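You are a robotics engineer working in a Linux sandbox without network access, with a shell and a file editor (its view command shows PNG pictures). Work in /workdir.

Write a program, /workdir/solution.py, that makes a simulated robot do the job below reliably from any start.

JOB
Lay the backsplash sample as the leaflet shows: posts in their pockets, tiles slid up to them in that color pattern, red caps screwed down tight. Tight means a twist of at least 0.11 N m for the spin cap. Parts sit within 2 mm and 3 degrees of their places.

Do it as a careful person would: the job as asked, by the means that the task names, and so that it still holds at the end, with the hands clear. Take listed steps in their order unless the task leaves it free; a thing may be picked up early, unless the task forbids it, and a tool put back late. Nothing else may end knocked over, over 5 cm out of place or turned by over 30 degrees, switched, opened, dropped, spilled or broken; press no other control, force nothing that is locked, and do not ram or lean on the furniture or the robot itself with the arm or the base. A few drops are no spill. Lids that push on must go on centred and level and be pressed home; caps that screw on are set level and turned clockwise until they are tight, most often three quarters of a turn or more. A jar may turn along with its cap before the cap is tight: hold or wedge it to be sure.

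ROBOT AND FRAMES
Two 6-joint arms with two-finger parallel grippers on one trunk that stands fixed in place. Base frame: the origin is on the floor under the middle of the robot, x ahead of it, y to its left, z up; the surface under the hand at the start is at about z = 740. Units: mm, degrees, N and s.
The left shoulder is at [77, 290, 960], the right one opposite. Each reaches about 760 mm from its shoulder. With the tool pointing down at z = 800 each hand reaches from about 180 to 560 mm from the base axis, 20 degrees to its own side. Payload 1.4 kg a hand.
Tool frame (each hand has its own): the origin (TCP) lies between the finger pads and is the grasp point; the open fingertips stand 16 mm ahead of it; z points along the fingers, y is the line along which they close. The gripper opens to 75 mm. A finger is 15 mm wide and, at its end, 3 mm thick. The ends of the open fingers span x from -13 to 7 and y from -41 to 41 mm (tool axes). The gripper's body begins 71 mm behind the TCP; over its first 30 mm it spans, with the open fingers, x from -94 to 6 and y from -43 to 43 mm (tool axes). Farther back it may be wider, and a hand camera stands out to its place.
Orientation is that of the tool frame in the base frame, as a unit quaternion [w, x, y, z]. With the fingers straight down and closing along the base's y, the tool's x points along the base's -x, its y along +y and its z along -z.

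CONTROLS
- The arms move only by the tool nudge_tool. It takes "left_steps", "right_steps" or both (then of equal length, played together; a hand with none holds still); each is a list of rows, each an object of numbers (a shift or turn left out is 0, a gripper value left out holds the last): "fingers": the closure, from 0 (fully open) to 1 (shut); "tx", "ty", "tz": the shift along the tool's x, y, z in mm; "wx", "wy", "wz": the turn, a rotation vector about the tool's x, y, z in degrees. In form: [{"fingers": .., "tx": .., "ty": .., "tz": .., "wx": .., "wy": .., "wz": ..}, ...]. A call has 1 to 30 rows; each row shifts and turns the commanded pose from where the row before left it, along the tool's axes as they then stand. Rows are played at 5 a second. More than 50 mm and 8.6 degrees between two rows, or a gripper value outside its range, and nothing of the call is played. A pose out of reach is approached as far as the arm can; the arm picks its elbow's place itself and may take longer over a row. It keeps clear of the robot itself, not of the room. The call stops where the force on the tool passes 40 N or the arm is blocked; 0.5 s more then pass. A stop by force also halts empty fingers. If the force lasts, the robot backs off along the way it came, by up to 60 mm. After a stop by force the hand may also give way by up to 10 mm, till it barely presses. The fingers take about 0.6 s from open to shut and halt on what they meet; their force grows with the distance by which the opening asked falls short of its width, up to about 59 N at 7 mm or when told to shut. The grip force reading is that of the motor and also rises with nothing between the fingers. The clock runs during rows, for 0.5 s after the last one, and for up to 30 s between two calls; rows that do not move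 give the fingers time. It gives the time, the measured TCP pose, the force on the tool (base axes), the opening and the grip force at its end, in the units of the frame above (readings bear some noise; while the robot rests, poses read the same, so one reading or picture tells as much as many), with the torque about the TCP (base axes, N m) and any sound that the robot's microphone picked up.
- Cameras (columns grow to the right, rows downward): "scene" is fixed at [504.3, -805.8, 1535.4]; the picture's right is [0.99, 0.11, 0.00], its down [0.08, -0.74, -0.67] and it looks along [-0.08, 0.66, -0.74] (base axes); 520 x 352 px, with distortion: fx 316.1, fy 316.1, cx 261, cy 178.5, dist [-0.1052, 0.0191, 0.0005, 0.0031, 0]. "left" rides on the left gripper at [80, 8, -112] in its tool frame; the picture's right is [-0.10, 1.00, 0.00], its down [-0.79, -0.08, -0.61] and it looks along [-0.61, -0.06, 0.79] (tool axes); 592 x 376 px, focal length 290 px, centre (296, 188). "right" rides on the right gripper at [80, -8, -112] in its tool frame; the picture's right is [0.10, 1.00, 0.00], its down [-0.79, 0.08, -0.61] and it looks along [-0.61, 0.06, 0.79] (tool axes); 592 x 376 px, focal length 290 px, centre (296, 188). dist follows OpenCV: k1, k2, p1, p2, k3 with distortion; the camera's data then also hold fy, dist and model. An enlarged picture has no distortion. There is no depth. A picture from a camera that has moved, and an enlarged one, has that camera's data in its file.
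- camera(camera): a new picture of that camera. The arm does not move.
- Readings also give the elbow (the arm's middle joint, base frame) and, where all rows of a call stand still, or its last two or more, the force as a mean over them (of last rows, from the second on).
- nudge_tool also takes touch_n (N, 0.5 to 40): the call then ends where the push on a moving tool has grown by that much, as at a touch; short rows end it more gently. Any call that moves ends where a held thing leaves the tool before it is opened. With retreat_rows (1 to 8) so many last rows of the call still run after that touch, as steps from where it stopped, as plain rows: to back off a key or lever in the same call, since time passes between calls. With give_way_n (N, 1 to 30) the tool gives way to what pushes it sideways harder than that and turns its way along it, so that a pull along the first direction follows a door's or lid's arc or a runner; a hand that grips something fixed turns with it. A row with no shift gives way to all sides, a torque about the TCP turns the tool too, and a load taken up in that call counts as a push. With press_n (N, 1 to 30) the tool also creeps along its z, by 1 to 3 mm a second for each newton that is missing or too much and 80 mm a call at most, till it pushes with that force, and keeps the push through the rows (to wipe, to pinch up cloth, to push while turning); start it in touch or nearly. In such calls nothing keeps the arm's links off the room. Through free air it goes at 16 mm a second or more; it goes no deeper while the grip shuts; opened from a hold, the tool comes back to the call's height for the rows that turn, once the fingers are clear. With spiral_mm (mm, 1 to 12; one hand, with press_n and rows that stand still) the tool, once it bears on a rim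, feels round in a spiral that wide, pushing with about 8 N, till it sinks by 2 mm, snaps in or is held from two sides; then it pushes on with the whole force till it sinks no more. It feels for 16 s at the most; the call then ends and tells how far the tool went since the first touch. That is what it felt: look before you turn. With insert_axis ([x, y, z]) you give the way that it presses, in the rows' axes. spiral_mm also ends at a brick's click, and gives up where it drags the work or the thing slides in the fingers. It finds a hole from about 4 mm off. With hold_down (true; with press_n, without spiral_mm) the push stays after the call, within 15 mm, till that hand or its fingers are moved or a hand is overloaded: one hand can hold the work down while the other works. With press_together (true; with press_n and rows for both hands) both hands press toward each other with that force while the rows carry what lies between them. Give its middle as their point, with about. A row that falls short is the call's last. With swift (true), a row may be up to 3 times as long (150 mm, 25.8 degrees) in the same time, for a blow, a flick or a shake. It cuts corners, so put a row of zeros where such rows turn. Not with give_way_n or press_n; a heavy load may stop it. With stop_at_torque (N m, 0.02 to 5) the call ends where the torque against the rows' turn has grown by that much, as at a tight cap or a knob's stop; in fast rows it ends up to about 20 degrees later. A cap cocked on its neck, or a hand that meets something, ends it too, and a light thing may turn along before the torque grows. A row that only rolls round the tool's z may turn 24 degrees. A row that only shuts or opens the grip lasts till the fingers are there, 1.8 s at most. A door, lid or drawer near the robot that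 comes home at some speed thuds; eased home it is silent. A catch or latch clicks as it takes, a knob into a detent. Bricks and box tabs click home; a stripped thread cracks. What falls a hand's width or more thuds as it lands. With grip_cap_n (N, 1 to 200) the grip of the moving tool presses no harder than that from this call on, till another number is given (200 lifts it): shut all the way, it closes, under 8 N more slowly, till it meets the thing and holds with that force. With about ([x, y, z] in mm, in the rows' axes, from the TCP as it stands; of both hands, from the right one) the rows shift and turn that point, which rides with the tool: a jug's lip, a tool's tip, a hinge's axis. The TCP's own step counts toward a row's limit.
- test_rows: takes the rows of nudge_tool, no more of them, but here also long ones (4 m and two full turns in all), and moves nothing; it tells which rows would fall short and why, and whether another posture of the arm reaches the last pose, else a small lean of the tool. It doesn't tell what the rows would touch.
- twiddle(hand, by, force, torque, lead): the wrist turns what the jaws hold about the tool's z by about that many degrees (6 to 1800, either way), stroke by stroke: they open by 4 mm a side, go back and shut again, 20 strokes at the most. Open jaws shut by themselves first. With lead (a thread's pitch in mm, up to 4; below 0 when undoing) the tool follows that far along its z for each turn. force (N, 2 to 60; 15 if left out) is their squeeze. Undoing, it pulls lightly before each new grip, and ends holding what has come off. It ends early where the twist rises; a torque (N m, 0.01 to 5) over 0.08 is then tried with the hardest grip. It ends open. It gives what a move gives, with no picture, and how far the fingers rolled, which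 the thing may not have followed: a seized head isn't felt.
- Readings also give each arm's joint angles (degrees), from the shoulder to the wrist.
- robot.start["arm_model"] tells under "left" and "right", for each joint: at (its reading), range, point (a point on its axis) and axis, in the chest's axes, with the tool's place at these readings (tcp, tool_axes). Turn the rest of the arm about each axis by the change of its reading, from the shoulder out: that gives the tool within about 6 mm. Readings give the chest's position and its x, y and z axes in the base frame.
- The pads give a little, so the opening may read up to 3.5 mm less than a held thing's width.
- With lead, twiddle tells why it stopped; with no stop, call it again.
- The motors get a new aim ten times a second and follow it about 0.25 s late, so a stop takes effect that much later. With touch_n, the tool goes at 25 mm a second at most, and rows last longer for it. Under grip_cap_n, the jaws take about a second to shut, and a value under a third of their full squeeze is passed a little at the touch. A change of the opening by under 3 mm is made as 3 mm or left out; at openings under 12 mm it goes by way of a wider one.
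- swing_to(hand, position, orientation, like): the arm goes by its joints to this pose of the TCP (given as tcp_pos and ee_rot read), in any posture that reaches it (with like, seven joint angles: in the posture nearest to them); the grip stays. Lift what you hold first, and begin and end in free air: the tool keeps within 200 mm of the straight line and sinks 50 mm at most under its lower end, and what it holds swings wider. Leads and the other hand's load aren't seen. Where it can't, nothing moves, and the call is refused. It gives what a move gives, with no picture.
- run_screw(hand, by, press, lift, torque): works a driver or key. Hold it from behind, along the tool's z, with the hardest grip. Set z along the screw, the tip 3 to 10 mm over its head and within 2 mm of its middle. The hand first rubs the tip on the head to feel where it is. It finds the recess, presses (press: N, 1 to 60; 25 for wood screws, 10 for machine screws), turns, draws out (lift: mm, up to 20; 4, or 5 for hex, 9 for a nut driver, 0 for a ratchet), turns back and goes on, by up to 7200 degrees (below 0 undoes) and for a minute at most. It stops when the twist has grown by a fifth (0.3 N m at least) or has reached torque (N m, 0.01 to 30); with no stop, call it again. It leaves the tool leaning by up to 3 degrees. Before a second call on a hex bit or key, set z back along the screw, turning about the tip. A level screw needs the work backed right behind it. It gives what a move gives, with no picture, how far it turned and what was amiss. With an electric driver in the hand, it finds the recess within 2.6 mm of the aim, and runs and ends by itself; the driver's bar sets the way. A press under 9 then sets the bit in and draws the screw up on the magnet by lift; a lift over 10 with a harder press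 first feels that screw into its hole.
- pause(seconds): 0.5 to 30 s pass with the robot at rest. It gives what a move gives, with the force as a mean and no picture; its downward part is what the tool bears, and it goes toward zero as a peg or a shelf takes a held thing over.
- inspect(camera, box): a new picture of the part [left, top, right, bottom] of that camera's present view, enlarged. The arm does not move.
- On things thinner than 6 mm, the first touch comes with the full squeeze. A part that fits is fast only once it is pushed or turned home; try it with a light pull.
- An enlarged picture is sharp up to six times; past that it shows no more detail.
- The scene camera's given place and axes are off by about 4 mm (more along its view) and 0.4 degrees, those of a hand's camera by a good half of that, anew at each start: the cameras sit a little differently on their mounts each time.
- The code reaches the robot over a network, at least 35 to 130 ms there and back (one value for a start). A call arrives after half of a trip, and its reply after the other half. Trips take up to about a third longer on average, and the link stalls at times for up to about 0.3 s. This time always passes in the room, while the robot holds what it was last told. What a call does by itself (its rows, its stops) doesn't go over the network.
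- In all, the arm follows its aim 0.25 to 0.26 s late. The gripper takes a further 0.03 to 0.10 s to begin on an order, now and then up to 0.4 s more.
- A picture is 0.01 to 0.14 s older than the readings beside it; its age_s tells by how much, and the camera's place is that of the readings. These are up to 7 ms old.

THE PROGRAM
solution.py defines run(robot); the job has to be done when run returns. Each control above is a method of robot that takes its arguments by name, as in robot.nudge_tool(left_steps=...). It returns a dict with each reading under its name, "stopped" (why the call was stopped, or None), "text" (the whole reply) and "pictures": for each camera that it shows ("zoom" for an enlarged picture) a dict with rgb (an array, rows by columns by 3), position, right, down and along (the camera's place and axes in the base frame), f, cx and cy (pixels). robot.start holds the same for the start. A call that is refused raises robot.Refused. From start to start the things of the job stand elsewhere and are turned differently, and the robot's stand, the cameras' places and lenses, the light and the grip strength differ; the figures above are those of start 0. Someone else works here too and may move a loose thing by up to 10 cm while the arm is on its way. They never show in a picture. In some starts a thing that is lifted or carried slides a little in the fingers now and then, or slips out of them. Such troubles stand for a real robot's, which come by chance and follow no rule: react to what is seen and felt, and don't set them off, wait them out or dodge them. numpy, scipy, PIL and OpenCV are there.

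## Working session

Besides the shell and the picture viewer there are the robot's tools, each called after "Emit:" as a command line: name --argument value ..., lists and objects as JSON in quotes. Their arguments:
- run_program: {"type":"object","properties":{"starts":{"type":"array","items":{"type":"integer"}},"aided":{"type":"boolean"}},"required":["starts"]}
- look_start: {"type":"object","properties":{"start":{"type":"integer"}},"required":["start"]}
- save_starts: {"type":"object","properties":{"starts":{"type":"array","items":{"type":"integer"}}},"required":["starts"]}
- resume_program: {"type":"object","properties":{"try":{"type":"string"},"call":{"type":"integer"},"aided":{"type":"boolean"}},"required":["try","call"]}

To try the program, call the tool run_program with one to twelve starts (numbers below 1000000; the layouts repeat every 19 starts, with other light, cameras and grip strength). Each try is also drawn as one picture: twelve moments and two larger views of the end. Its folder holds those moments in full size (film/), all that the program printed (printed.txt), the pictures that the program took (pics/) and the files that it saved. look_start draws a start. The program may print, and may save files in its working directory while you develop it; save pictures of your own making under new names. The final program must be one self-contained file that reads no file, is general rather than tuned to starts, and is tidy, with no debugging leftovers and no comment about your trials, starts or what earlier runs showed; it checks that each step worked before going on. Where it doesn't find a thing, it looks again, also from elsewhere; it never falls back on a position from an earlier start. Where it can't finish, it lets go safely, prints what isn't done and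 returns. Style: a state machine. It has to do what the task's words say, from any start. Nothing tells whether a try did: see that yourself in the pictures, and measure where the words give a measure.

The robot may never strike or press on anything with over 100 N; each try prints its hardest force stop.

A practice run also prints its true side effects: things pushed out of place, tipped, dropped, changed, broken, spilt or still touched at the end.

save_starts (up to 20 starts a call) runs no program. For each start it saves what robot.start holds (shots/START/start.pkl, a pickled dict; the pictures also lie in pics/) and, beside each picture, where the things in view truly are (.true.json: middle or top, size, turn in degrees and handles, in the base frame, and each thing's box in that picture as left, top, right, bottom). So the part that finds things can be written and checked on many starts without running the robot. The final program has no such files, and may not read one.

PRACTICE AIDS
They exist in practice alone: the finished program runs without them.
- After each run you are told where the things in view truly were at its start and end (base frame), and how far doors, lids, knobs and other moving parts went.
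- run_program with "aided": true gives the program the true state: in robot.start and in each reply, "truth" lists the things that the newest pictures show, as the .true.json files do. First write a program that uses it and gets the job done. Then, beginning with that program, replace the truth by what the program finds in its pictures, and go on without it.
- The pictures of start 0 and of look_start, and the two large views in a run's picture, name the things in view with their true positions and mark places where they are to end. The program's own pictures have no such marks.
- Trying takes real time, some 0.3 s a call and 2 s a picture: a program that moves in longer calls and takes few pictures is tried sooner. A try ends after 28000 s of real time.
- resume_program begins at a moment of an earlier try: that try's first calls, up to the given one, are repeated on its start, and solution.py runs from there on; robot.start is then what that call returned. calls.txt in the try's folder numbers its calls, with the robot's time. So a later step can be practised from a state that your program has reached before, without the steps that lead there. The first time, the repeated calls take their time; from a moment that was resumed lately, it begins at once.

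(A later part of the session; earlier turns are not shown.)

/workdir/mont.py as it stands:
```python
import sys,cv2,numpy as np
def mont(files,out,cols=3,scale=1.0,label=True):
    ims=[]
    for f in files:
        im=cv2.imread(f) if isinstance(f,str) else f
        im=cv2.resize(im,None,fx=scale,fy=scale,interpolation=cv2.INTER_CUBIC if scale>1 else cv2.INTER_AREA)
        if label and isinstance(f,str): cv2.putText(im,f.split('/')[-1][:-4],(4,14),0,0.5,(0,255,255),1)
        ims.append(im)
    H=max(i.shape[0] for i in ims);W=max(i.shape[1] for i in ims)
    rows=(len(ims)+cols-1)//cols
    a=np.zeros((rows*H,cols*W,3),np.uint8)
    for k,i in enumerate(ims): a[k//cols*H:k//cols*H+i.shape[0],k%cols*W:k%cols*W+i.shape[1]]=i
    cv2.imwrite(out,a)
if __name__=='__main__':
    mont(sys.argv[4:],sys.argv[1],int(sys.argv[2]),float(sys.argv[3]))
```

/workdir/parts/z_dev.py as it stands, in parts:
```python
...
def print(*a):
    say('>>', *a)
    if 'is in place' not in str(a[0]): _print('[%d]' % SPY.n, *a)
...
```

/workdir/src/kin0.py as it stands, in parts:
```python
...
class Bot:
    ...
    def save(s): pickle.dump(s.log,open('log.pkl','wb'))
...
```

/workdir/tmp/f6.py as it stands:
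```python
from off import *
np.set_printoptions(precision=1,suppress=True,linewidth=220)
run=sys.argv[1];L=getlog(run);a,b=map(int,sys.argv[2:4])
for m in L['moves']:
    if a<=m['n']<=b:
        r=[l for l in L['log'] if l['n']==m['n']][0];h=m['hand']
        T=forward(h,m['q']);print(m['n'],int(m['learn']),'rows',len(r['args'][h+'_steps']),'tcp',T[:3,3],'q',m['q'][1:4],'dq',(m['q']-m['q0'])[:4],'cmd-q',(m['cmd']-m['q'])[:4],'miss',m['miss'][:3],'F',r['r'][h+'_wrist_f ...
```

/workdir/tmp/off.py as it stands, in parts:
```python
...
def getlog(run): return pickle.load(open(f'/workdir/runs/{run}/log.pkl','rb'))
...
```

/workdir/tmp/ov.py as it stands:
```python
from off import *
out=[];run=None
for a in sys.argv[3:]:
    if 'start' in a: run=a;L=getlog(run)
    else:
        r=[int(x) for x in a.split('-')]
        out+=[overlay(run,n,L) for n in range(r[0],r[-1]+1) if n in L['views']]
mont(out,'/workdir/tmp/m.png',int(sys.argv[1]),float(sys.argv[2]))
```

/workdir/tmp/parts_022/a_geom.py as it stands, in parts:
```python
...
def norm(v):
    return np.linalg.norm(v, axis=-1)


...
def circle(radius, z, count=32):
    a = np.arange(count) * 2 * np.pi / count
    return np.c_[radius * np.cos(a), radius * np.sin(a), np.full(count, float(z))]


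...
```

```bash
cd /workdir/tmp; sed -n '/^\[4[5-9][0-9] .*SCREW/,/^\[6[0-9][0-9] /p' ../runs/023_start55/log.txt | cut -c1-150 | head -40; python3 f6.py 023_start55 485 508 | cut -c1-200; python3 f6.py 023_start55 118 141| cut -c1-200;  python3 f6.py 023_start48 238 245| cut -c1-200
```

```text
485 1 rows 2 tcp [540.3  22.2 822.6] q [57.3 56.7 41. ] dq [-0.3  0.1 -0.9  0.9] cmd-q [-0.2 -1.1  0.4 -0.8] miss [ 0.2  0.5 -1.9] F [-1.5, 0.5, 0.1]
486 1 rows 2 tcp [539.5  23.8 819. ] q [57.2 57.7 40.3] dq [ 0.2 -0.1  1.  -0.7] cmd-q [ 0.1 -1.   0.6 -0.5] miss [ 1.1 -1.   1.6] F [2.8, -3.4, -0.8]
489 1 rows 2 tcp [539.1  23.3 820.1] q [57.2 57.3 40.8] dq [-0.1  0.  -0.4  0.4] cmd-q [-0.2  0.8 -0.5  0. ] miss [ 1.7 -0.3  1.3] F [-4.9, 3.4, -0.1]
490 1 rows 2 tcp [539.2  24.  819.8] q [57.3 57.2 40.9] dq [ 0.1  0.1 -0.1  0.1] cmd-q [-0.1  0.7 -0.5 -0.4] miss [ 1.7 -1.   1.6] F [-5.5, 2.8, -0.2]
491 1 rows 2 tcp [541.8  21.5 822.8] q [57.4 56.4 40.9] dq [-0.1  0.1 -0.8  0. ] cmd-q [-0.2 -0.3  0.2 -0.7] miss [-1.   1.5 -1.3] F [-0.7, 0.7, -0.3]
492 1 rows 2 tcp [541.5  23.4 821.3] q [57.2 57.2 40.4] dq [ 0.1 -0.2  0.7 -0.5] cmd-q [ 0.1 -0.9  0.5 -0.2] miss [-0.7 -0.4  0.2] F [4.8, -3.0, 0.1]
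495 1 rows 10 tcp [541.2  21.5 800.7] q [58.8 58.9 37.1] dq [-0.2  1.6  1.7 -3.3] cmd-q [ 0.1  1.   1.4 -1.6] miss [ 0.6  1.  -5. ] F [-0.8, 0.5, 3.4]
498 1 rows 4 tcp [539.8  22.  829.2] q [56.3 57.  41.3] dq [ 0.  -2.4 -1.9  4.2] cmd-q [-0.1 -0.5 -1.7  1. ] miss [ 1.7 -0.9  2.8] F [-1.4, 0.8, 0.0]
507 1 rows 4 tcp [542.4  21.5 798.6] q [70.2 35.9 60.3] dq [-0.   2.   1.6 -3.2] cmd-q [ 0.   0.2  1.8 -1.2] miss [0.3 0.4 0.5] F [1.3, 0.0, 0.3]
118 1 rows 2 tcp [531.  300.5 769.8] q [57.5 69.6 53.4] dq [ 0.2  0.4 -1.2  0.8] cmd-q [ 0.1  0.9 -0.2 -0.3] miss [-0.6 -1.6 -1.2] F [-3.5, 0.1, 0.5]
124 1 rows 4 tcp [590.8  65.2 786.3] q [69.3 43.  54.5] dq [-0.2  0.2  6.2 -6.7] cmd-q [-0.2  0.6 -0.2 -0.3] miss [ 3.6 -2.2  6.4] F [1.7, -0.6, 0.1]
125 1 rows 2 tcp [594.9  63.7 794.1] q [69.4 41.1 55.5] dq [ 0.   0.2 -1.9  1. ] cmd-q [ 0.  -1.3  0.7 -1.1] miss [-0.4 -0.8 -1.3] F [-7.3, 3.4, -0.3]
126 1 rows 2 tcp [592.4  64.8 788.6] q [69.3 42.6 54.6] dq [ 0.  -0.1  1.4 -0.9] cmd-q [-0.  -1.3  0.6 -0.8] miss [ 2.  -1.8  4.1] F [5.3, -1.1, -1.5]
127 1 rows 2 tcp [594.2  64.1 790.1] q [69.4 42.1 54.6] dq [ 0.   0.1 -0.5 -0. ] cmd-q [-0.  -1.5  0.1 -0.9] miss [ 0.2 -1.2  2.7] F [5.1, -0.9, -2.1]
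128 1 rows 2 tcp [590.3  65.1 786.9] q [68.6 44.4 53.5] dq [-0.  -0.9  2.4 -1.1] cmd-q [-0.  -0.8 -1.2  0.1] miss [ 4.  -2.1  5.8] F [4.3, -2.0, -3.1]
129 1 rows 2 tcp [590.   64.9 788.3] q [68.6 44.  54. ] dq [-0.   0.  -0.4  0.5] cmd-q [ 0.   1.  -2.   0.3] miss [ 4.4 -1.9  4.4] F [-6.4, 2.3, -1.1]
131 1 rows 7 tcp [591.3  64.9 837.8] q [67.4 35.2 64. ] dq [ 0.  -1.2 -8.7  9.9] cmd-q [-0.  -0.7 -0.1 -0.2] miss [-0.7 -0.1  1.1] F [-2.3, 1.3, -1.9]
136 1 rows 3 tcp [590.8  69.  784.5] q [69.1 44.1 53.6] dq [ 0.6 -0.6  5.  -5.7] cmd-q [ 0.2 -1.  -0.6 -0.4] miss [ 5.  -3.6  8.1] F [5.9, -0.9, -2.5]
137 1 rows 3 tcp [595.   67.  791.6] q [68.9 43.2 53.6] dq [-0.  -0.2 -0.9 -0. ] cmd-q [ 0.1 -0.8 -0.7 -0.2] miss [ 0.8 -1.6  1.2] F [1.4, -1.0, -1.2]
138 1 rows 2 tcp [595.1  66.9 790.9] q [69.1 43.  53.7] dq [ 0.1  0.2 -0.2  0.1] cmd-q [ 0.2  0.7 -0.5 -0.6] miss [ 0.7 -1.5  1.8] F [-1.6, 0.3, -0.4]
139 1 rows 2 tcp [590.5  66.4 784. ] q [68.9 44.8 52.7] dq [-0.1 -0.2  1.8 -1. ] cmd-q [-0.1 -0.9 -1.4  0.3] miss [ 5.2 -0.9  8.6] F [5.0, -2.5, -1.7]
140 1 rows 3 tcp [590.9  68.1 784.1] q [69.  44.6 52.9] dq [ 0.2  0.1 -0.2  0.2] cmd-q [ 0.1 -0.1 -2.3  0.7] miss [ 4.9 -2.6  8.5] F [-3.1, 0.5, -1.9]
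141 1 rows 3 tcp [591.3  65.5 787.1] q [68.8 44.3 53.1] dq [-0.3 -0.2 -0.3  0.1] cmd-q [-0.1  0.  -2.3  0.6] miss [ 4.4 -0.   5.5] F [2.0, -0.9, -1.4]
238 1 rows 2 tcp [577.3 236.1 797.7] q [63.5 48.1 63.8] dq [ 0.2  0.4 -0.7  0.3] cmd-q [ 0.3  0.6 -0.4  0.3] miss [-0.   0.5  1.4] F [-2.2, -0.1, -0.3]
240 1 rows 4 tcp [577.2 234.6 774.8] q [65.1 50.2 60. ] dq [-0.2  1.6  2.1 -3.7] cmd-q [ 0.2  0.6  0.9 -0.6] miss [ 0.1  1.1 -0. ] F [-0.8, -0.3, 0.6]
241 1 rows 2 tcp [576.8 236.1 773.3] q [65.1 50.7 59.7] dq [ 0.2 -0.1  0.5 -0.4] cmd-q [ 0.3 -1.1  0.6 -0.4] miss [ 0.5 -0.3  1.4] F [-2.0, -0.9, -0.4]
242 1 rows 2 tcp [574.3 234.5 774.7] q [64.6 51.3 59.9] dq [-0.2 -0.5  0.6  0.2] cmd-q [ 0.  -0.7  0.  -0.3] miss [ 3.   1.3 -0.1] F [-1.7, -0.2, -1.8]
243 1 rows 2 tcp [579.1 235.7 777.3] q [64.6 50.8 59.4] dq [ 0.2 -0.  -0.5 -0.4] cmd-q [ 0.3  1.  -0.5 -0.2] miss [-1.9  0.1 -2.4] F [-0.4, -0.7, 0.5]
244 1 rows 2 tcp [574.9 235.8 772.1] q [64.9 51.3 59.5] dq [-0.2  0.3  0.5  0.1] cmd-q [ 0.1  0.8 -0.1  0.2] miss [ 2.4 -0.1  2.6] F [-0.9, -0.8, 1.5]
245 1 rows 2 tcp [581.3 235.5 779.9] q [64.6 50.2 59.6] dq [ 0.2 -0.3 -1.1  0.1] cmd-q [ 0.3 -0.6 -0.  -0.1] miss [-4.2  0.2 -4.9] F [8.1, -1.4, -0.8]
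```

```bash
cd /workdir/tmp; cat > t29.py <<'E'
from off import *
R=[]
for r in sorted(glob.glob('/workdir/runs/02[2-9]_*')):
    run=r.split('/')[-1];L=getlog(run);log={l['n']:l for l in L['log']};prev=None
    for m in L['moves']:
        if m['goal'] is None or m['cmd'] is None: prev=None;continue
        if prev and prev['n']==m['n']-1 and np.allclose(prev['goal'],m['goal'],atol=.02):
            R.append(np.r_[m['cmd']-m['q0'],m['q']-m['q0'],prev['cmd']-prev['q'],m['q0'],m['goal']-m['q0'],norm(prev['miss'][:3]),norm(m['miss'][:3])])
        prev=m
R=np.array(R);print(len(R));np.save('corr.npy',R)
im=np.full((800,1500,3),255,np.uint8)
for k,j in enumerate((1,2,3)):
  for row,sel in enumerate((R[:,20]>60,R[:,20]<=60)):
    o=np.array([250+500*k,200+400*row])
    for d in range(-3,4): cv2.line(im,(o[0]+d*60,o[1]-180),(o[0]+d*60,o[1]+180),(220,)*3 if d else (0,)*3);cv2.line(im,(o[0]-200,o[1]+d*60),(o[0]+200,o[1]+d*60),(220,)*3 if d else (0,)*3)
    for r in R[sel]: cv2.circle(im,(int(o[0]+60*r[j]),int(o[1]-60*r[6+j])),2,(0,0,200) if r[12+j]>0 else (200,0,0),-1)
cv2.imwrite('m.png',im)
for lo,hi in((0,1.5),(1.5,2.5),(2.5,4),(4,20)):
  for nm,sel in(('near',R[:,20]>60),('far',R[:,20]<=60)):
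    s=sel&(R[:,30]>lo)&(R[:,30]<=hi);print(lo,hi,nm,s.sum(),np.percentile(R[s,31],[25,50,75,95]))
E
python3 t29.py
```

```text
1256
0 1.5 near 64 [0.77 1.31 1.69 2.58]
0 1.5 far 42 [0.84 1.16 1.59 2.92]
1.5 2.5 near 305 [0.95 1.45 2.07 3.04]
1.5 2.5 far 125 [1.37 1.95 2.47 4.86]
2.5 4 near 299 [1.08 1.6  2.43 3.66]
2.5 4 far 166 [1.29 2.02 3.07 4.39]
4 20 near 131 [1.94 3.85 5.23 6.51]
4 20 far 124 [1.76 3.3  4.54 6.8 ]
```

View /workdir/tmp/m.png

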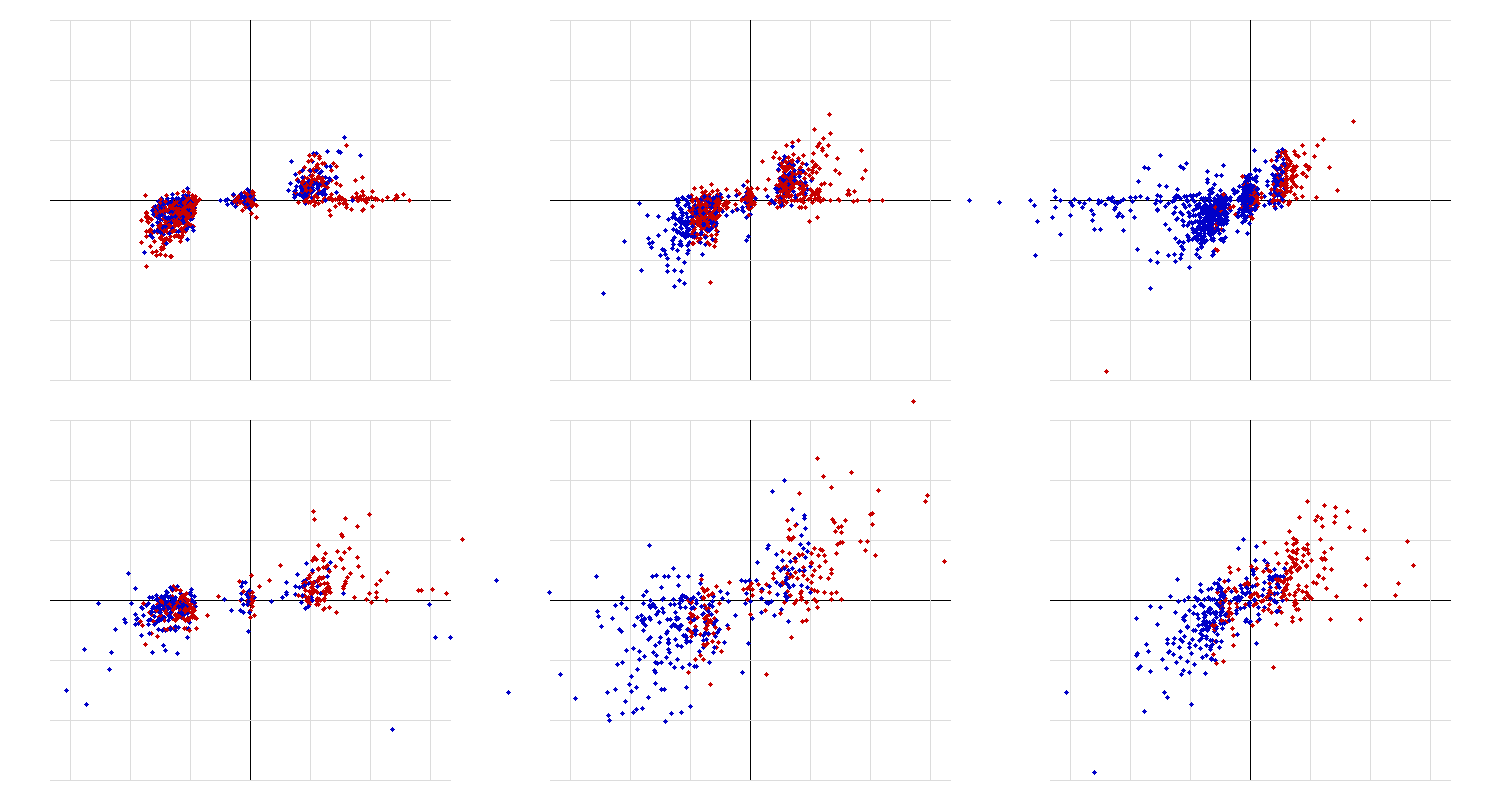

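```bash
cd /workdir/tmp; awk -F'[][ ]' '$2>=470 && $2<=620' ../runs/023_start55/log.txt | cut -c1-150;  python3 ov.py 3 1 023_start55 487 493 502 506 544
```

```text
[472 630s] PUT left
[475 636s]  track cap [ 1.6  1.5 -1.1  0.   0.2  0. ] s0.97 l138
[476 636s]  board [-2.1  0.5 -1.5  0.2 -0.4 -0.4] s1.00 l276
[481 641s]  track cap [ 0.   0.  -0.   0.1 -0.1  0.1] s0.96 l135
[482 641s]  board [ 0.5 -0.2 -0.2  0.1 -0.1  0. ] s0.98 l220
[487 645s]  track cap [-0.  -0.   0.  -0.1  0.  -0.1] s0.96 l134
[488 645s]  board [ 0.   0.1  0.4  0.  -0.   0.1] s1.00 l224
[493 649s]  track cap [-0.  -0.   0.  -0.   0.  -0.2] s0.96 l134
[494 649s]  board [ 0.3  0.8  1.9  0.2 -0.1  0. ] s1.00 l220
[498 656s] CHECK left
[501 658s]  board [ 1.8 -0.7  0.6  0.1 -0.2 -0.1] s1.00 l384
[502 658s]  track cap [-0.4  0.7 -0.   1.1 -0.2 -1.4] s0.82 l154
[502 658s]  MEASURE left cap [-0.4  0.7  9.   1.1 -0.2 -1.4]
[502 658s] SCREW left
[502 658s]  strokes left tilt 25.00 30 -90
[505 662s]  board [-0.4 -0.4  0.1  0.1  0.  -0.1] s1.00 l232
[506 662s]  track cap [ 0.3  0.2 -0.   0.   1.1 -1.5] s0.91 l170
[508 666s] >> Setback in SCREW: the fingers closed to 35.7 mm on the cap.
[508 666s] RECOVER left
[512 671s] CHECK left
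[515 675s]  board [ 0.   0.3  0.5  0.2 -0.2 -0. ] s1.00 l396
[516 675s]  track cap [-0.4 -0.4  0.1  0.1  0.   0. ] s0.83 l156
[516 675s]  MEASURE left cap [-0.7  0.3  9.1  1.2 -0.2 -1.3]
[516 675s] SCREW left
[516 675s]  strokes left tilt 25.00 30 -90
[519 679s]  board [-0.1 -0.   0.4  0.1  0.  -0. ] s1.00 l228
[520 679s]  track cap [-0.   0.1 -0.1 -0.1  1.1 -0.9] s0.90 l168
[546 730s] >> Setback in SCREW: the fingers closed to 35.7 mm on the cap.
[546 730s] RECOVER left
[550 735s] CHECK left
[553 738s]  board [-0.1  0.4  0.8  0.2 -0.2  0.1] s1.00 l388
[554 738s]  track cap [-0.2 -1.5 -2.8 -0.2 -0.   0.3] s0.87 l164
[554 738s]  MEASURE left cap [-1.  -1.1  6.2  1.  -0.2 -1. ]
[554 738s] SCREW left
[554 738s]  strokes left tilt 25.00 30 -90
[557 742s]  board [ 0.5 -0.1  0.8 -0.  -0.  -0.1] s0.98 l236
[558 742s]  track cap [ 0.2  0.1 -0.1  0.1  0.9 -1.2] s0.87 l162
```

View /workdir/tmp/m.png

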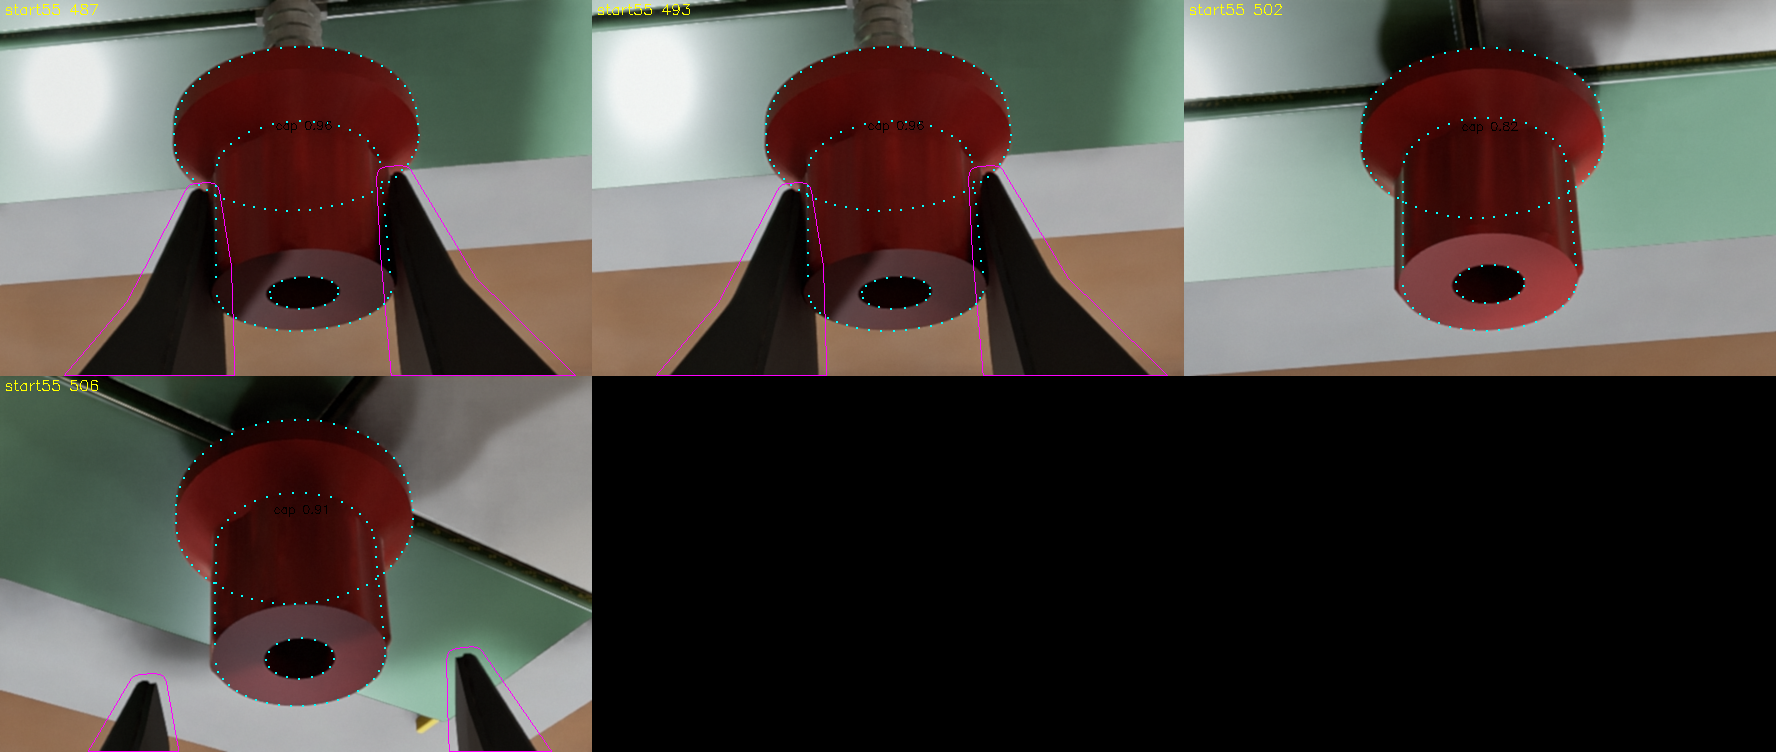

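```bash
cd /workdir/tmp; awk -F'[][ ]' '$2>=18 && $2<=40' ../runs/023_start39/log.txt | cut -c1-420; awk -F'[][ ]' '($2>=56 && $2<=70) || ($2>=87 && $2<=101) || $2<25' ../runs/023_start47/log.txt | cut -c1-520;  awk -F'[][ ]' '($2>=195 && $2<=255)' ../runs/023_start45/log.txt | cut -c1-160; python3 ov.py 3 1 023_start39 25 023_start47 56 92 023_start45 203 210 241
```

```text
[20 26s] board [ 385.2 -101.4] -98.82 [('green l', 434, 199, 755, 640), ('post', 349, -462, 751, 400), ('white l', 514, 198, 754, 384), ('post', 313, 224, 745, 345), ('green l', 519, -511, 758, 291), ('cap', 249, 225, 746, 268), ('white h', 449, -531, 755, 231), ('blue ha', 375, -550, 747, 219), ('cap', 414, -456, 743, 155)] rest [('post', 411, -119, 55)]
[20 26s] route left post from [314.  224.4 745. ] cost 0.00 left grip [-3.  0. 31.] pitch 0 
[20 26s] APPROACH right
[25 38s] >> No post is where it was seen.
[25 38s] route left post from [287.2 167.  746.8] cost 0.00 left grip [-3.  0. 31.] pitch 0 
[25 38s] APPROACH left
[28 43s] GRASP left
[31 46s]  track post [-0.3 -0.4  0.1  0.2  0.3  0.2] s1.00 l111
[35 52s] PUT left
[38 59s]  track post [-0.3  2.3  0.1  1.3 -1.9  0.4] s0.99 l104
[39 59s]  board [ 0.4 -0.4  0.3 -0.3 -0.4 -0. ] s0.98 l440
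[0 0s] SURVEY left
[20 26s] board [531.5 -10.2] -83.22 [('white h', 552, -338, 757, 462), ('green l', 622, -305, 760, 387), ('green l', 520, 308, 750, 326), ('post', 397, 385, 745, 252), ('post', 516, -251, 750, 231), ('cap', 327, 296, 738, 225), ('blue ha', 486, -371, 745, 205), ('white l', 418, 220, 750, 146), ('cap', 573, -418, 739, 100)] rest [('white h', 589, 349, 159)]
[20 26s] route left post from [397.4 385.2 745.1] cost 0.45 left grip [ 2.6 -1.5 31. ] pitch 0 
[20 26s] APPROACH right
[56 83s] >> No post is where it was seen.
[56 83s] SURVEY right
[62 93s] board [531.4  -9.4] -83.50 [('white h', 552, -338, 757, 921), ('green l', 623, -306, 759, 762), ('blue ha', 484, -373, 746, 397), ('green l', 520, 308, 750, 326), ('cap', 328, 297, 743, 313), ('cap', 572, -421, 739, 184), ('white l', 418, 220, 750, 146), ('post', 519, -252, 747, 130)] rest [('white h', 589, 349, 159)]
[62 93s] route right post from [ 519.3 -252.8  748. ] cost 1.00 right grip [-2.6 -1.5 31. ] pitch 0 
[62 93s] APPROACH right
[65 99s] GRASP right
[68 102s]  track post [ 1.4  1.  -2.  -6.7  5.4  0.2] s1.00 l123
[70 106s] PUT right
[87 126s]  track post [-0.3  0.1 -1.2 -0.5  0.4  0.3] s0.98 l123
[87 126s]  MEASURE right post [-0.3  0.1 -1.2 -0.5  0.4  0.3]
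[87 126s] >> The right post is in place.
[87 126s] route rear right white long tile from [418.5 220.3 750.8] cost 14.05 left grip [-10.8   0.   17.7] pitch 0 ASIDE
[87 126s] APPROACH right
[92 137s] >> No white long tile is where it was seen.
[92 137s] SURVEY left
[101 152s] board [534.  -7.] -83.24 [('white h', 552, -338, 757, 921), ('green l', 623, -306, 759, 762), ('green l', 524, 315, 752, 716), ('cap', 328, 297, 743, 426), ('blue ha', 484, -373, 746, 397), ('white l', 602, 324, 753, 384), ('cap', 572, -421, 739, 184)] rest [('white h', 589, 349, 159)]
[101 152s] route rear left green long tile from [524.3 315.5 752.1] cost 3.94 left grip [44.   0.  17.4] pitch 17 
[101 152s] APPROACH left
[199 271s] GRASP left
[201 273s]  track white l [-0.1  0.6 -0.5 -0.  -0.5 -0.1] s0.93 l342
[205 279s] PUT left
[206 282s] !! nudge_tool {'stopped in row 5 (left hand)': 'the held thing left the tool; the commanded pose is now the measured one'} stopped in row 5 (left han
[206 282s] >> Setback in PUT: the left arm was stopped: stopped in row 5 (left hand): the held thing left the tool; the commanded pose is now the measured one.
[206 282s] RECOVER left
[207 283s] >> The white long tile has left the hand.
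[207 283s] SURVEY left
[210 289s] board [ 506.8 -166.9] -101.79 [('cap', 424, 210, 743, 967), ('blue ha', 427, -501, 752, 621), ('white h', 505, -500, 754, 594), ('green l', 573, -495
[210 289s] route rear right white long tile from [554.3 147.3 754.1] cost 7.53 left grip [-10.5   0.   18.5] pitch -10 ASIDE
[210 289s] APPROACH left
[213 296s] GRASP left
[215 298s]  track white l [-0.6  0.3 -0.5 -0.  -0.2  0. ] s0.94 l357
[219 304s] PUT left
[222 308s]  track white l [-0.5  0.6  0.9  0.5 -0.8  0.5] s0.79 l240
[223 308s]  board [ 0.4  0.  -0.6 -0.1 -0.1 -0.1] s0.97 l276
[228 312s]  track white l [ 0.  -0.5 -0.1 -0.5 -0.  -0.5] s0.86 l267
[229 312s]  board [-0.2  0.6 -0.   0.2 -0.1  0.1] s0.94 l252
[233 317s] route rear right white long tile from [446.4 -22.  754. ] cost 0.51 right grip [-28.8   0.   17.7] pitch 0 
[233 317s] APPROACH left
[238 330s] GRASP right
[240 332s]  track white l [ 0.3 -0.3 -1.   0.1 -0.2 -0. ] s1.00 l384
[243 336s] PUT right
[244 338s] !! nudge_tool {'stopped in row 5 (right hand)': 'the held thing left the tool; the commanded pose is now the measured one'} stopped in row 5 (right h
[244 338s] >> Setback in PUT: the right arm was stopped: stopped in row 5 (right hand): the held thing left the tool; the commanded pose is now the measured one
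[244 338s] RECOVER right
[245 339s] >> The white long tile has left the hand.
[246 341s] SURVEY right
```

View /workdir/tmp/m.png

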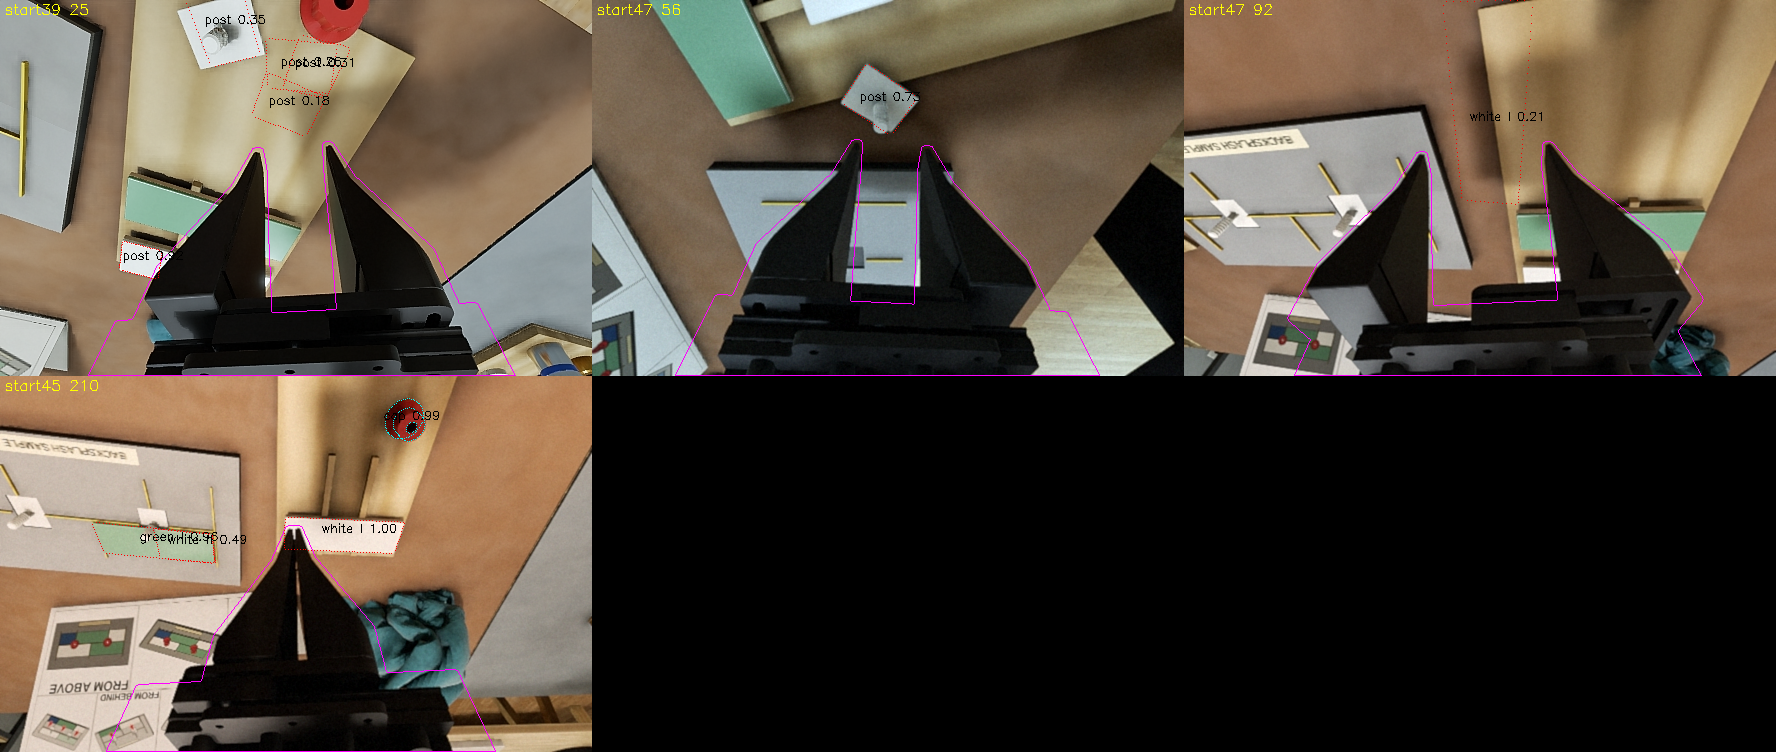

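```bash
cd /workdir; wc -l parts/*.py; cat build.sh; cat tmp/ed.py; ls runs | tail -20
```

```text
  173 parts/a_geom.py
  112 parts/b_shapes.py
  283 parts/c_vision.py
  265 parts/d_robot.py
  330 parts/e_plan.py
  477 parts/f_job.py
  131 parts/z_dev.py
 1771 total
#!/bin/bash
# ./build.sh [final]
cd /workdir; cat parts/a_geom.py parts/b_shapes.py parts/c_vision.py parts/d_robot.py parts/e_plan.py parts/f_job.py > solution.py
if [ "$1" != final ]; then cat parts/z_dev.py "$@" >> solution.py; fi
python3 -m py_compile solution.py
def sub(f,a,b,n=1):
    s=open('/workdir/parts/'+f).read(); assert s.count(a)>=1,(f,a); open('/workdir/parts/'+f,'w').write(s.replace(a,b) if n==0 else s.replace(a,b,n))
def swap(f,start,end,new):
    s=open('/workdir/parts/'+f).read(); i=s.index(start); j=s.index(end,i) if end else len(s); open('/workdir/parts/'+f,'w').write(s[:i]+new+s[j:])
020_start10
020_start4
021_start10
021_start4
022_start20
022_start22
022_start24
022_start26
022_start27
022_start30
022_start32
022_start33
023_start39
023_start41
023_start45
023_start47
023_start48
023_start52
023_start53
023_start55
```

```bash
cd /workdir; cat parts/a_geom.py parts/b_shapes.py
```

```text
"""Lays the backsplash sample: posts into their pockets, tiles slid up to them, caps screwed down.

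Units are mm, degrees, N and s. A pose is a 4 x 4 matrix; unless said otherwise it is in the base frame.
"""
import itertools
from collections import Counter
from dataclasses import dataclass
from enum import Enum, auto
from functools import lru_cache

import cv2
import numpy as np
from scipy.ndimage import gaussian_filter1d
from scipy.spatial import ConvexHull
from scipy.spatial.transform import Rotation

# ---------------------------------------------------------------- geometry

UP = np.array([0., 0., 1.])
DOWN = np.diag([-1., 1., -1.])


def rot(x=0., y=0., z=0.):
    """The matrix of a rotation vector."""
    return cv2.Rodrigues(np.radians([float(x), float(y), float(z)]))[0]


def rotvec(R):
    return Rotation.from_matrix(R).as_rotvec(degrees=True)


def frame(R=None, p=(0., 0., 0.)):
    T = np.eye(4)
    if R is not None:
        T[:3, :3] = R
    T[:3, 3] = p
    return T


def shift(x=0., y=0., z=0.):
    return frame(p=(x, y, z))


def turn(x=0., y=0., z=0.):
    return frame(rot(x, y, z))


def flat(x, y, z, yaw):
    """The pose of a thing that lies level."""
    return frame(rot(z=yaw), (x, y, z))


def about(point, T):
    """The turn T, made about this point."""
    return shift(*point) @ T @ shift(*-np.asarray(point, float))


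def inv(T):
    return frame(T[:3, :3].T, -T[:3, :3].T @ T[:3, 3])


def apply(T, points):
    return np.asarray(points, float) @ T[:3, :3].T + T[:3, 3]


def twist(T):
    """A pose as its shift and rotation vector."""
    return np.r_[T[:3, 3], rotvec(T[:3, :3])]


def untwist(x):
    return frame(rot(*x[3:]), x[:3])


def yaw_of(T):
    return np.degrees(np.arctan2(T[1, 0] - T[0, 1], T[0, 0] + T[1, 1]))


def tilt_of(T):
    return np.degrees(np.arccos(np.clip(T[2, 2], -1, 1)))


def levelled(T, z):
    return flat(T[0, 3], T[1, 3], z, yaw_of(T))


def wrap(angle, period=360.):
    return (angle + period / 2) % period - period / 2


def norm(v):
    return np.linalg.norm(v, axis=-1)


def apart(A, B):
    """The distance between two poses as seen from above."""
    return norm(A[:2, 3] - B[:2, 3])


def rectangle(length, width, z, x=0., y=0.):
    return np.array([[x + i * length / 2, y + j * width / 2, z] for i, j in ((-1, -1), (1, -1), (1, 1), (-1, 1))])


def circle(radius, z, count=32):
    a = np.arange(count) * 2 * np.pi / count
    return np.c_[radius * np.cos(a), radius * np.sin(a), np.full(count, float(z))]


def block(length, width, low, high):
    return np.r_[rectangle(length, width, low), rectangle(length, width, high)]


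def drum(radius, low, high):
    return np.r_[circle(radius, low), circle(radius, high)]


# ---------------------------------------------------------------- kinematics

SIDE = {'left': 1, 'right': -1}
UPPER_ARM, FOREARM, WRIST_DROP, HAND = 264., (245., 0., 60.), 74., (44., 0., 166.3)
JOINT_LOW = np.array([-148., -88., 24., -88., -88., -118.])
JOINT_HIGH = np.array([148., 118., 175., 88., 88., 118.])
STAND_EDGE = (145., 0., 853.)
GRIPPER_BALLS = np.array([(x, side * y, z, radius) for side in (-1, 1) for x, y, z, radius in
                          ((-83, 53, -64, 29), (-20, 26, -56, 57), (-4, 27, -8, 39), (82, 0, -129, 34))], float)


def arm_root(hand):
    return np.array([60., 300. * SIDE[hand], 960.])


def forward(hand, q):
    R = rot(z=q[0])
    p = arm_root(hand) + R @ (20., 0., 0.)
    R = R @ rot(y=q[1])
    p = p + R @ (0., 0., UPPER_ARM)
    R = R @ rot(y=q[2] - 90)
    p = p + R @ FOREARM
    R = R @ rot(y=q[3] - 90)
    p = p + R @ (0., 0., -WRIST_DROP)
    R = R @ rot(x=q[4]) @ rot(z=q[5]) @ DOWN
    return frame(R, p + R @ HAND)


def inverse(hand, T):
    """The joint angles for a pose of the tool, or None where it is out of reach."""
    wrist = T[:3, 3] - T[:3, :3] @ HAND - arm_root(hand)
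    swing = np.degrees(np.arctan2(wrist[1], wrist[0]))
    back = rot(z=-swing)
    M = back @ T[:3, :3] @ DOWN
    pitch, side, roll = np.degrees([np.arctan2(M[0, 2], M[2, 2]), np.arcsin(np.clip(-M[1, 2], -1, 1)),
                                    np.arctan2(M[1, 0], M[1, 1])])
    x, _, z = back @ wrist + rot(y=pitch) @ (0., 0., WRIST_DROP) - (20., 0., 0.)
    forearm = np.hypot(FOREARM[0], FOREARM[2])
    cosine = (x * x + z * z - UPPER_ARM ** 2 - forearm ** 2) / (2 * UPPER_ARM * forearm)
    if abs(cosine) > 1:
        return None
    bend = np.arccos(cosine)
    lift = np.degrees(np.arctan2(x, z) - np.arctan2(forearm * np.sin(bend), UPPER_ARM + forearm * np.cos(bend)))
    elbow = np.degrees(bend + np.arctan2(FOREARM[2], FOREARM[0]))
    return np.array([swing, lift, elbow, pitch + 180 - lift - elbow, side, roll])


def room_from_stand(T):
    """How far the gripper at T is from the zone that the robot keeps free round its own stand."""
    x, _, z = np.maximum(apply(T, GRIPPER_BALLS[:, :3]) - STAND_EDGE, 0).T
    return (np.hypot(x, z) - GRIPPER_BALLS[:, 3]).min()


def tool_pose(p, yaw=0., pitch=0., side=0.):
    """Fingers down at p; a pitch below 0 points them away from the camera's side."""
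    return frame(rot(z=yaw) @ DOWN @ rot(y=pitch) @ rot(x=side), p)


# ---------------------------------------------------------------- what the things look like

TABLE, BOARD_TOP = 740., 754.
BOARD_SIZE = (370., 200.)
PITCH = 76.4
TILE_WIDTH, TILE_HEIGHT, GLAZE = 50., 8., 2.5
POCKET, POCKET_DEPTH = (35.4, 45.4), 3.5
FOOT, FOOT_HEIGHT, STEM_RADIUS, POST_HEIGHT = (34., 44.), 3., 4.5, 35.5
FLANGE_RADIUS, KNOB_RADIUS, BORE_RADIUS, CAP_HEIGHT = 19., 12.6, 5., 29.
FINGERTIP = 16.3


def share(rgb, weights):
    return rgb @ np.float32(weights) / (rgb.sum(-1) + 24)


def red(rgb):
    return 2.5 * np.clip(share(rgb, (1, -2, 1)), 0.05, 0.33)


def green(rgb):
    return 5 * share(rgb, (-1, 1, 0))


def blue(rgb):
    return 2 * share(rgb, (-1, 0, 1))


def yellow(rgb):
    return 3 * np.minimum(share(rgb, (1, 0, -1)), share(rgb, (0, 1.25, -1.25)))


def pale(rgb):
    return rgb[..., 2] / (rgb[..., 2].mean(-1, keepdims=True) + 25)


def dark(rgb):
    return -np.log(rgb.mean(-1) + 25)


def hollow(rgb):
    return -np.log(rgb[..., 0] + 25)


@dataclass
class Contour:
    """A line to look for: the tone is higher inside a face or a solid, left of an edge, or along a ridge."""
    form: str
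    vertices: np.ndarray
    tone: object
    wall: float = 0.


@dataclass
class Shape:
    """A thing's contours and convex solids, in a frame on the middle of its underside (the board's: its top)."""
    contours: list
    solids: list
    spacing: float
    size: tuple


def tile_shape(length, tone):
    """The glaze reaches a little down the sides, where only a coloured one stands out from the shade."""
    glaze = block(length - 0.5, TILE_WIDTH - 0.5, TILE_HEIGHT - (0.4 if tone is pale else GLAZE), TILE_HEIGHT - 0.3)
    return Shape([Contour('solid', glaze, tone)], [block(length, TILE_WIDTH, 0, TILE_HEIGHT)], 3., (length, TILE_WIDTH))


def rib(a, b):
    return Contour('ridge', np.array([[*a, 2.], [*b, 2.]]), yellow)


def board_shape():
    contours = [rib((-54, 0), (54, 0)), rib((0, 5), (0, 60)), Contour('face', rectangle(*BOARD_SIZE, 0), pale)]
    for s in (-1, 1):
        contours += [rib((s * 2 * PITCH, -60), (s * 2 * PITCH, -5)), rib((s * 2 * PITCH, 5), (s * 2 * PITCH, 60)),
                     rib((s * PITCH, -28), (s * PITCH, -60)), rib((s * 99, 0), (s * 147, 0)),
                     Contour('face', rectangle(*POCKET, 0, x=s * PITCH), dark)]
    return Shape(contours, [], 4., BOARD_SIZE)


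SHAPES = {
    'board': board_shape(),
    'post': Shape([Contour('face', rectangle(FOOT[0] - 0.4, FOOT[1] - 0.4, FOOT_HEIGHT), pale, wall=FOOT_HEIGHT)],
                  [block(*FOOT, 0, FOOT_HEIGHT), drum(STEM_RADIUS + 0.5, FOOT_HEIGHT, POST_HEIGHT)], 1.5, FOOT),
    'cap': Shape([Contour('solid', drum(FLANGE_RADIUS, 0, 3), red),
                  Contour('solid', drum(KNOB_RADIUS, 8, CAP_HEIGHT), red),
                  Contour('face', circle(BORE_RADIUS, CAP_HEIGHT), hollow)],
                 [drum(FLANGE_RADIUS, 0, 3), drum(KNOB_RADIUS, 3, CAP_HEIGHT)], 1.5, (38., 38.)),
    'green long tile': tile_shape(150., green),
    'white long tile': tile_shape(150., pale),
    'white half tile': tile_shape(74., pale),
    'blue half tile': tile_shape(74., blue),
}


def finger_shape(gap):
    """The outline of the two fingers as the hand's camera sees it, in the tool frame."""
    line = np.array([(4.06, 26.2, -50), (4.84, 8.63, -10.6), (5.86, 2.36, 16), (4.91, 0, 16), (-6.74, 0, 14.3),
                     (-20.75, 0, -6), (-38.84, 0, -35)]) + (0, gap / 2, 0)
    return Shape([Contour('edge', line, dark), Contour('edge', line[::-1] * (1, -1, 1), dark)], [], 1., (0., 0.))


def gripper_solids(gap):
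    """Convex pieces, in the tool frame, that together cover the gripper."""
    tip = [(6, 0, 16.2), (6, 2.5, 16.2), (-7, 0, 14.5), (-7, 3, 14.5)]
    knee = [(5, 0, -10.6), (5, 8.7, -10.6), (-24, 0, -10.6), (-24, 5, -10.6)]
    root = [(5, 0, -69), (4.2, 26.5, -50), (4.2, 26.5, -69), (-50, 0, -42), (-50, 10, -50), (-60, 0, -69), (-60, 20, -69)]
    fingers = [(np.array(piece) + (0, gap / 2, 0)) * (1, s, 1) for s in (-1, 1) for piece in (tip + knee, knee + root)]
    return fingers + [block(100, 92, -100, -69) + (-44, 0, 0)]
```

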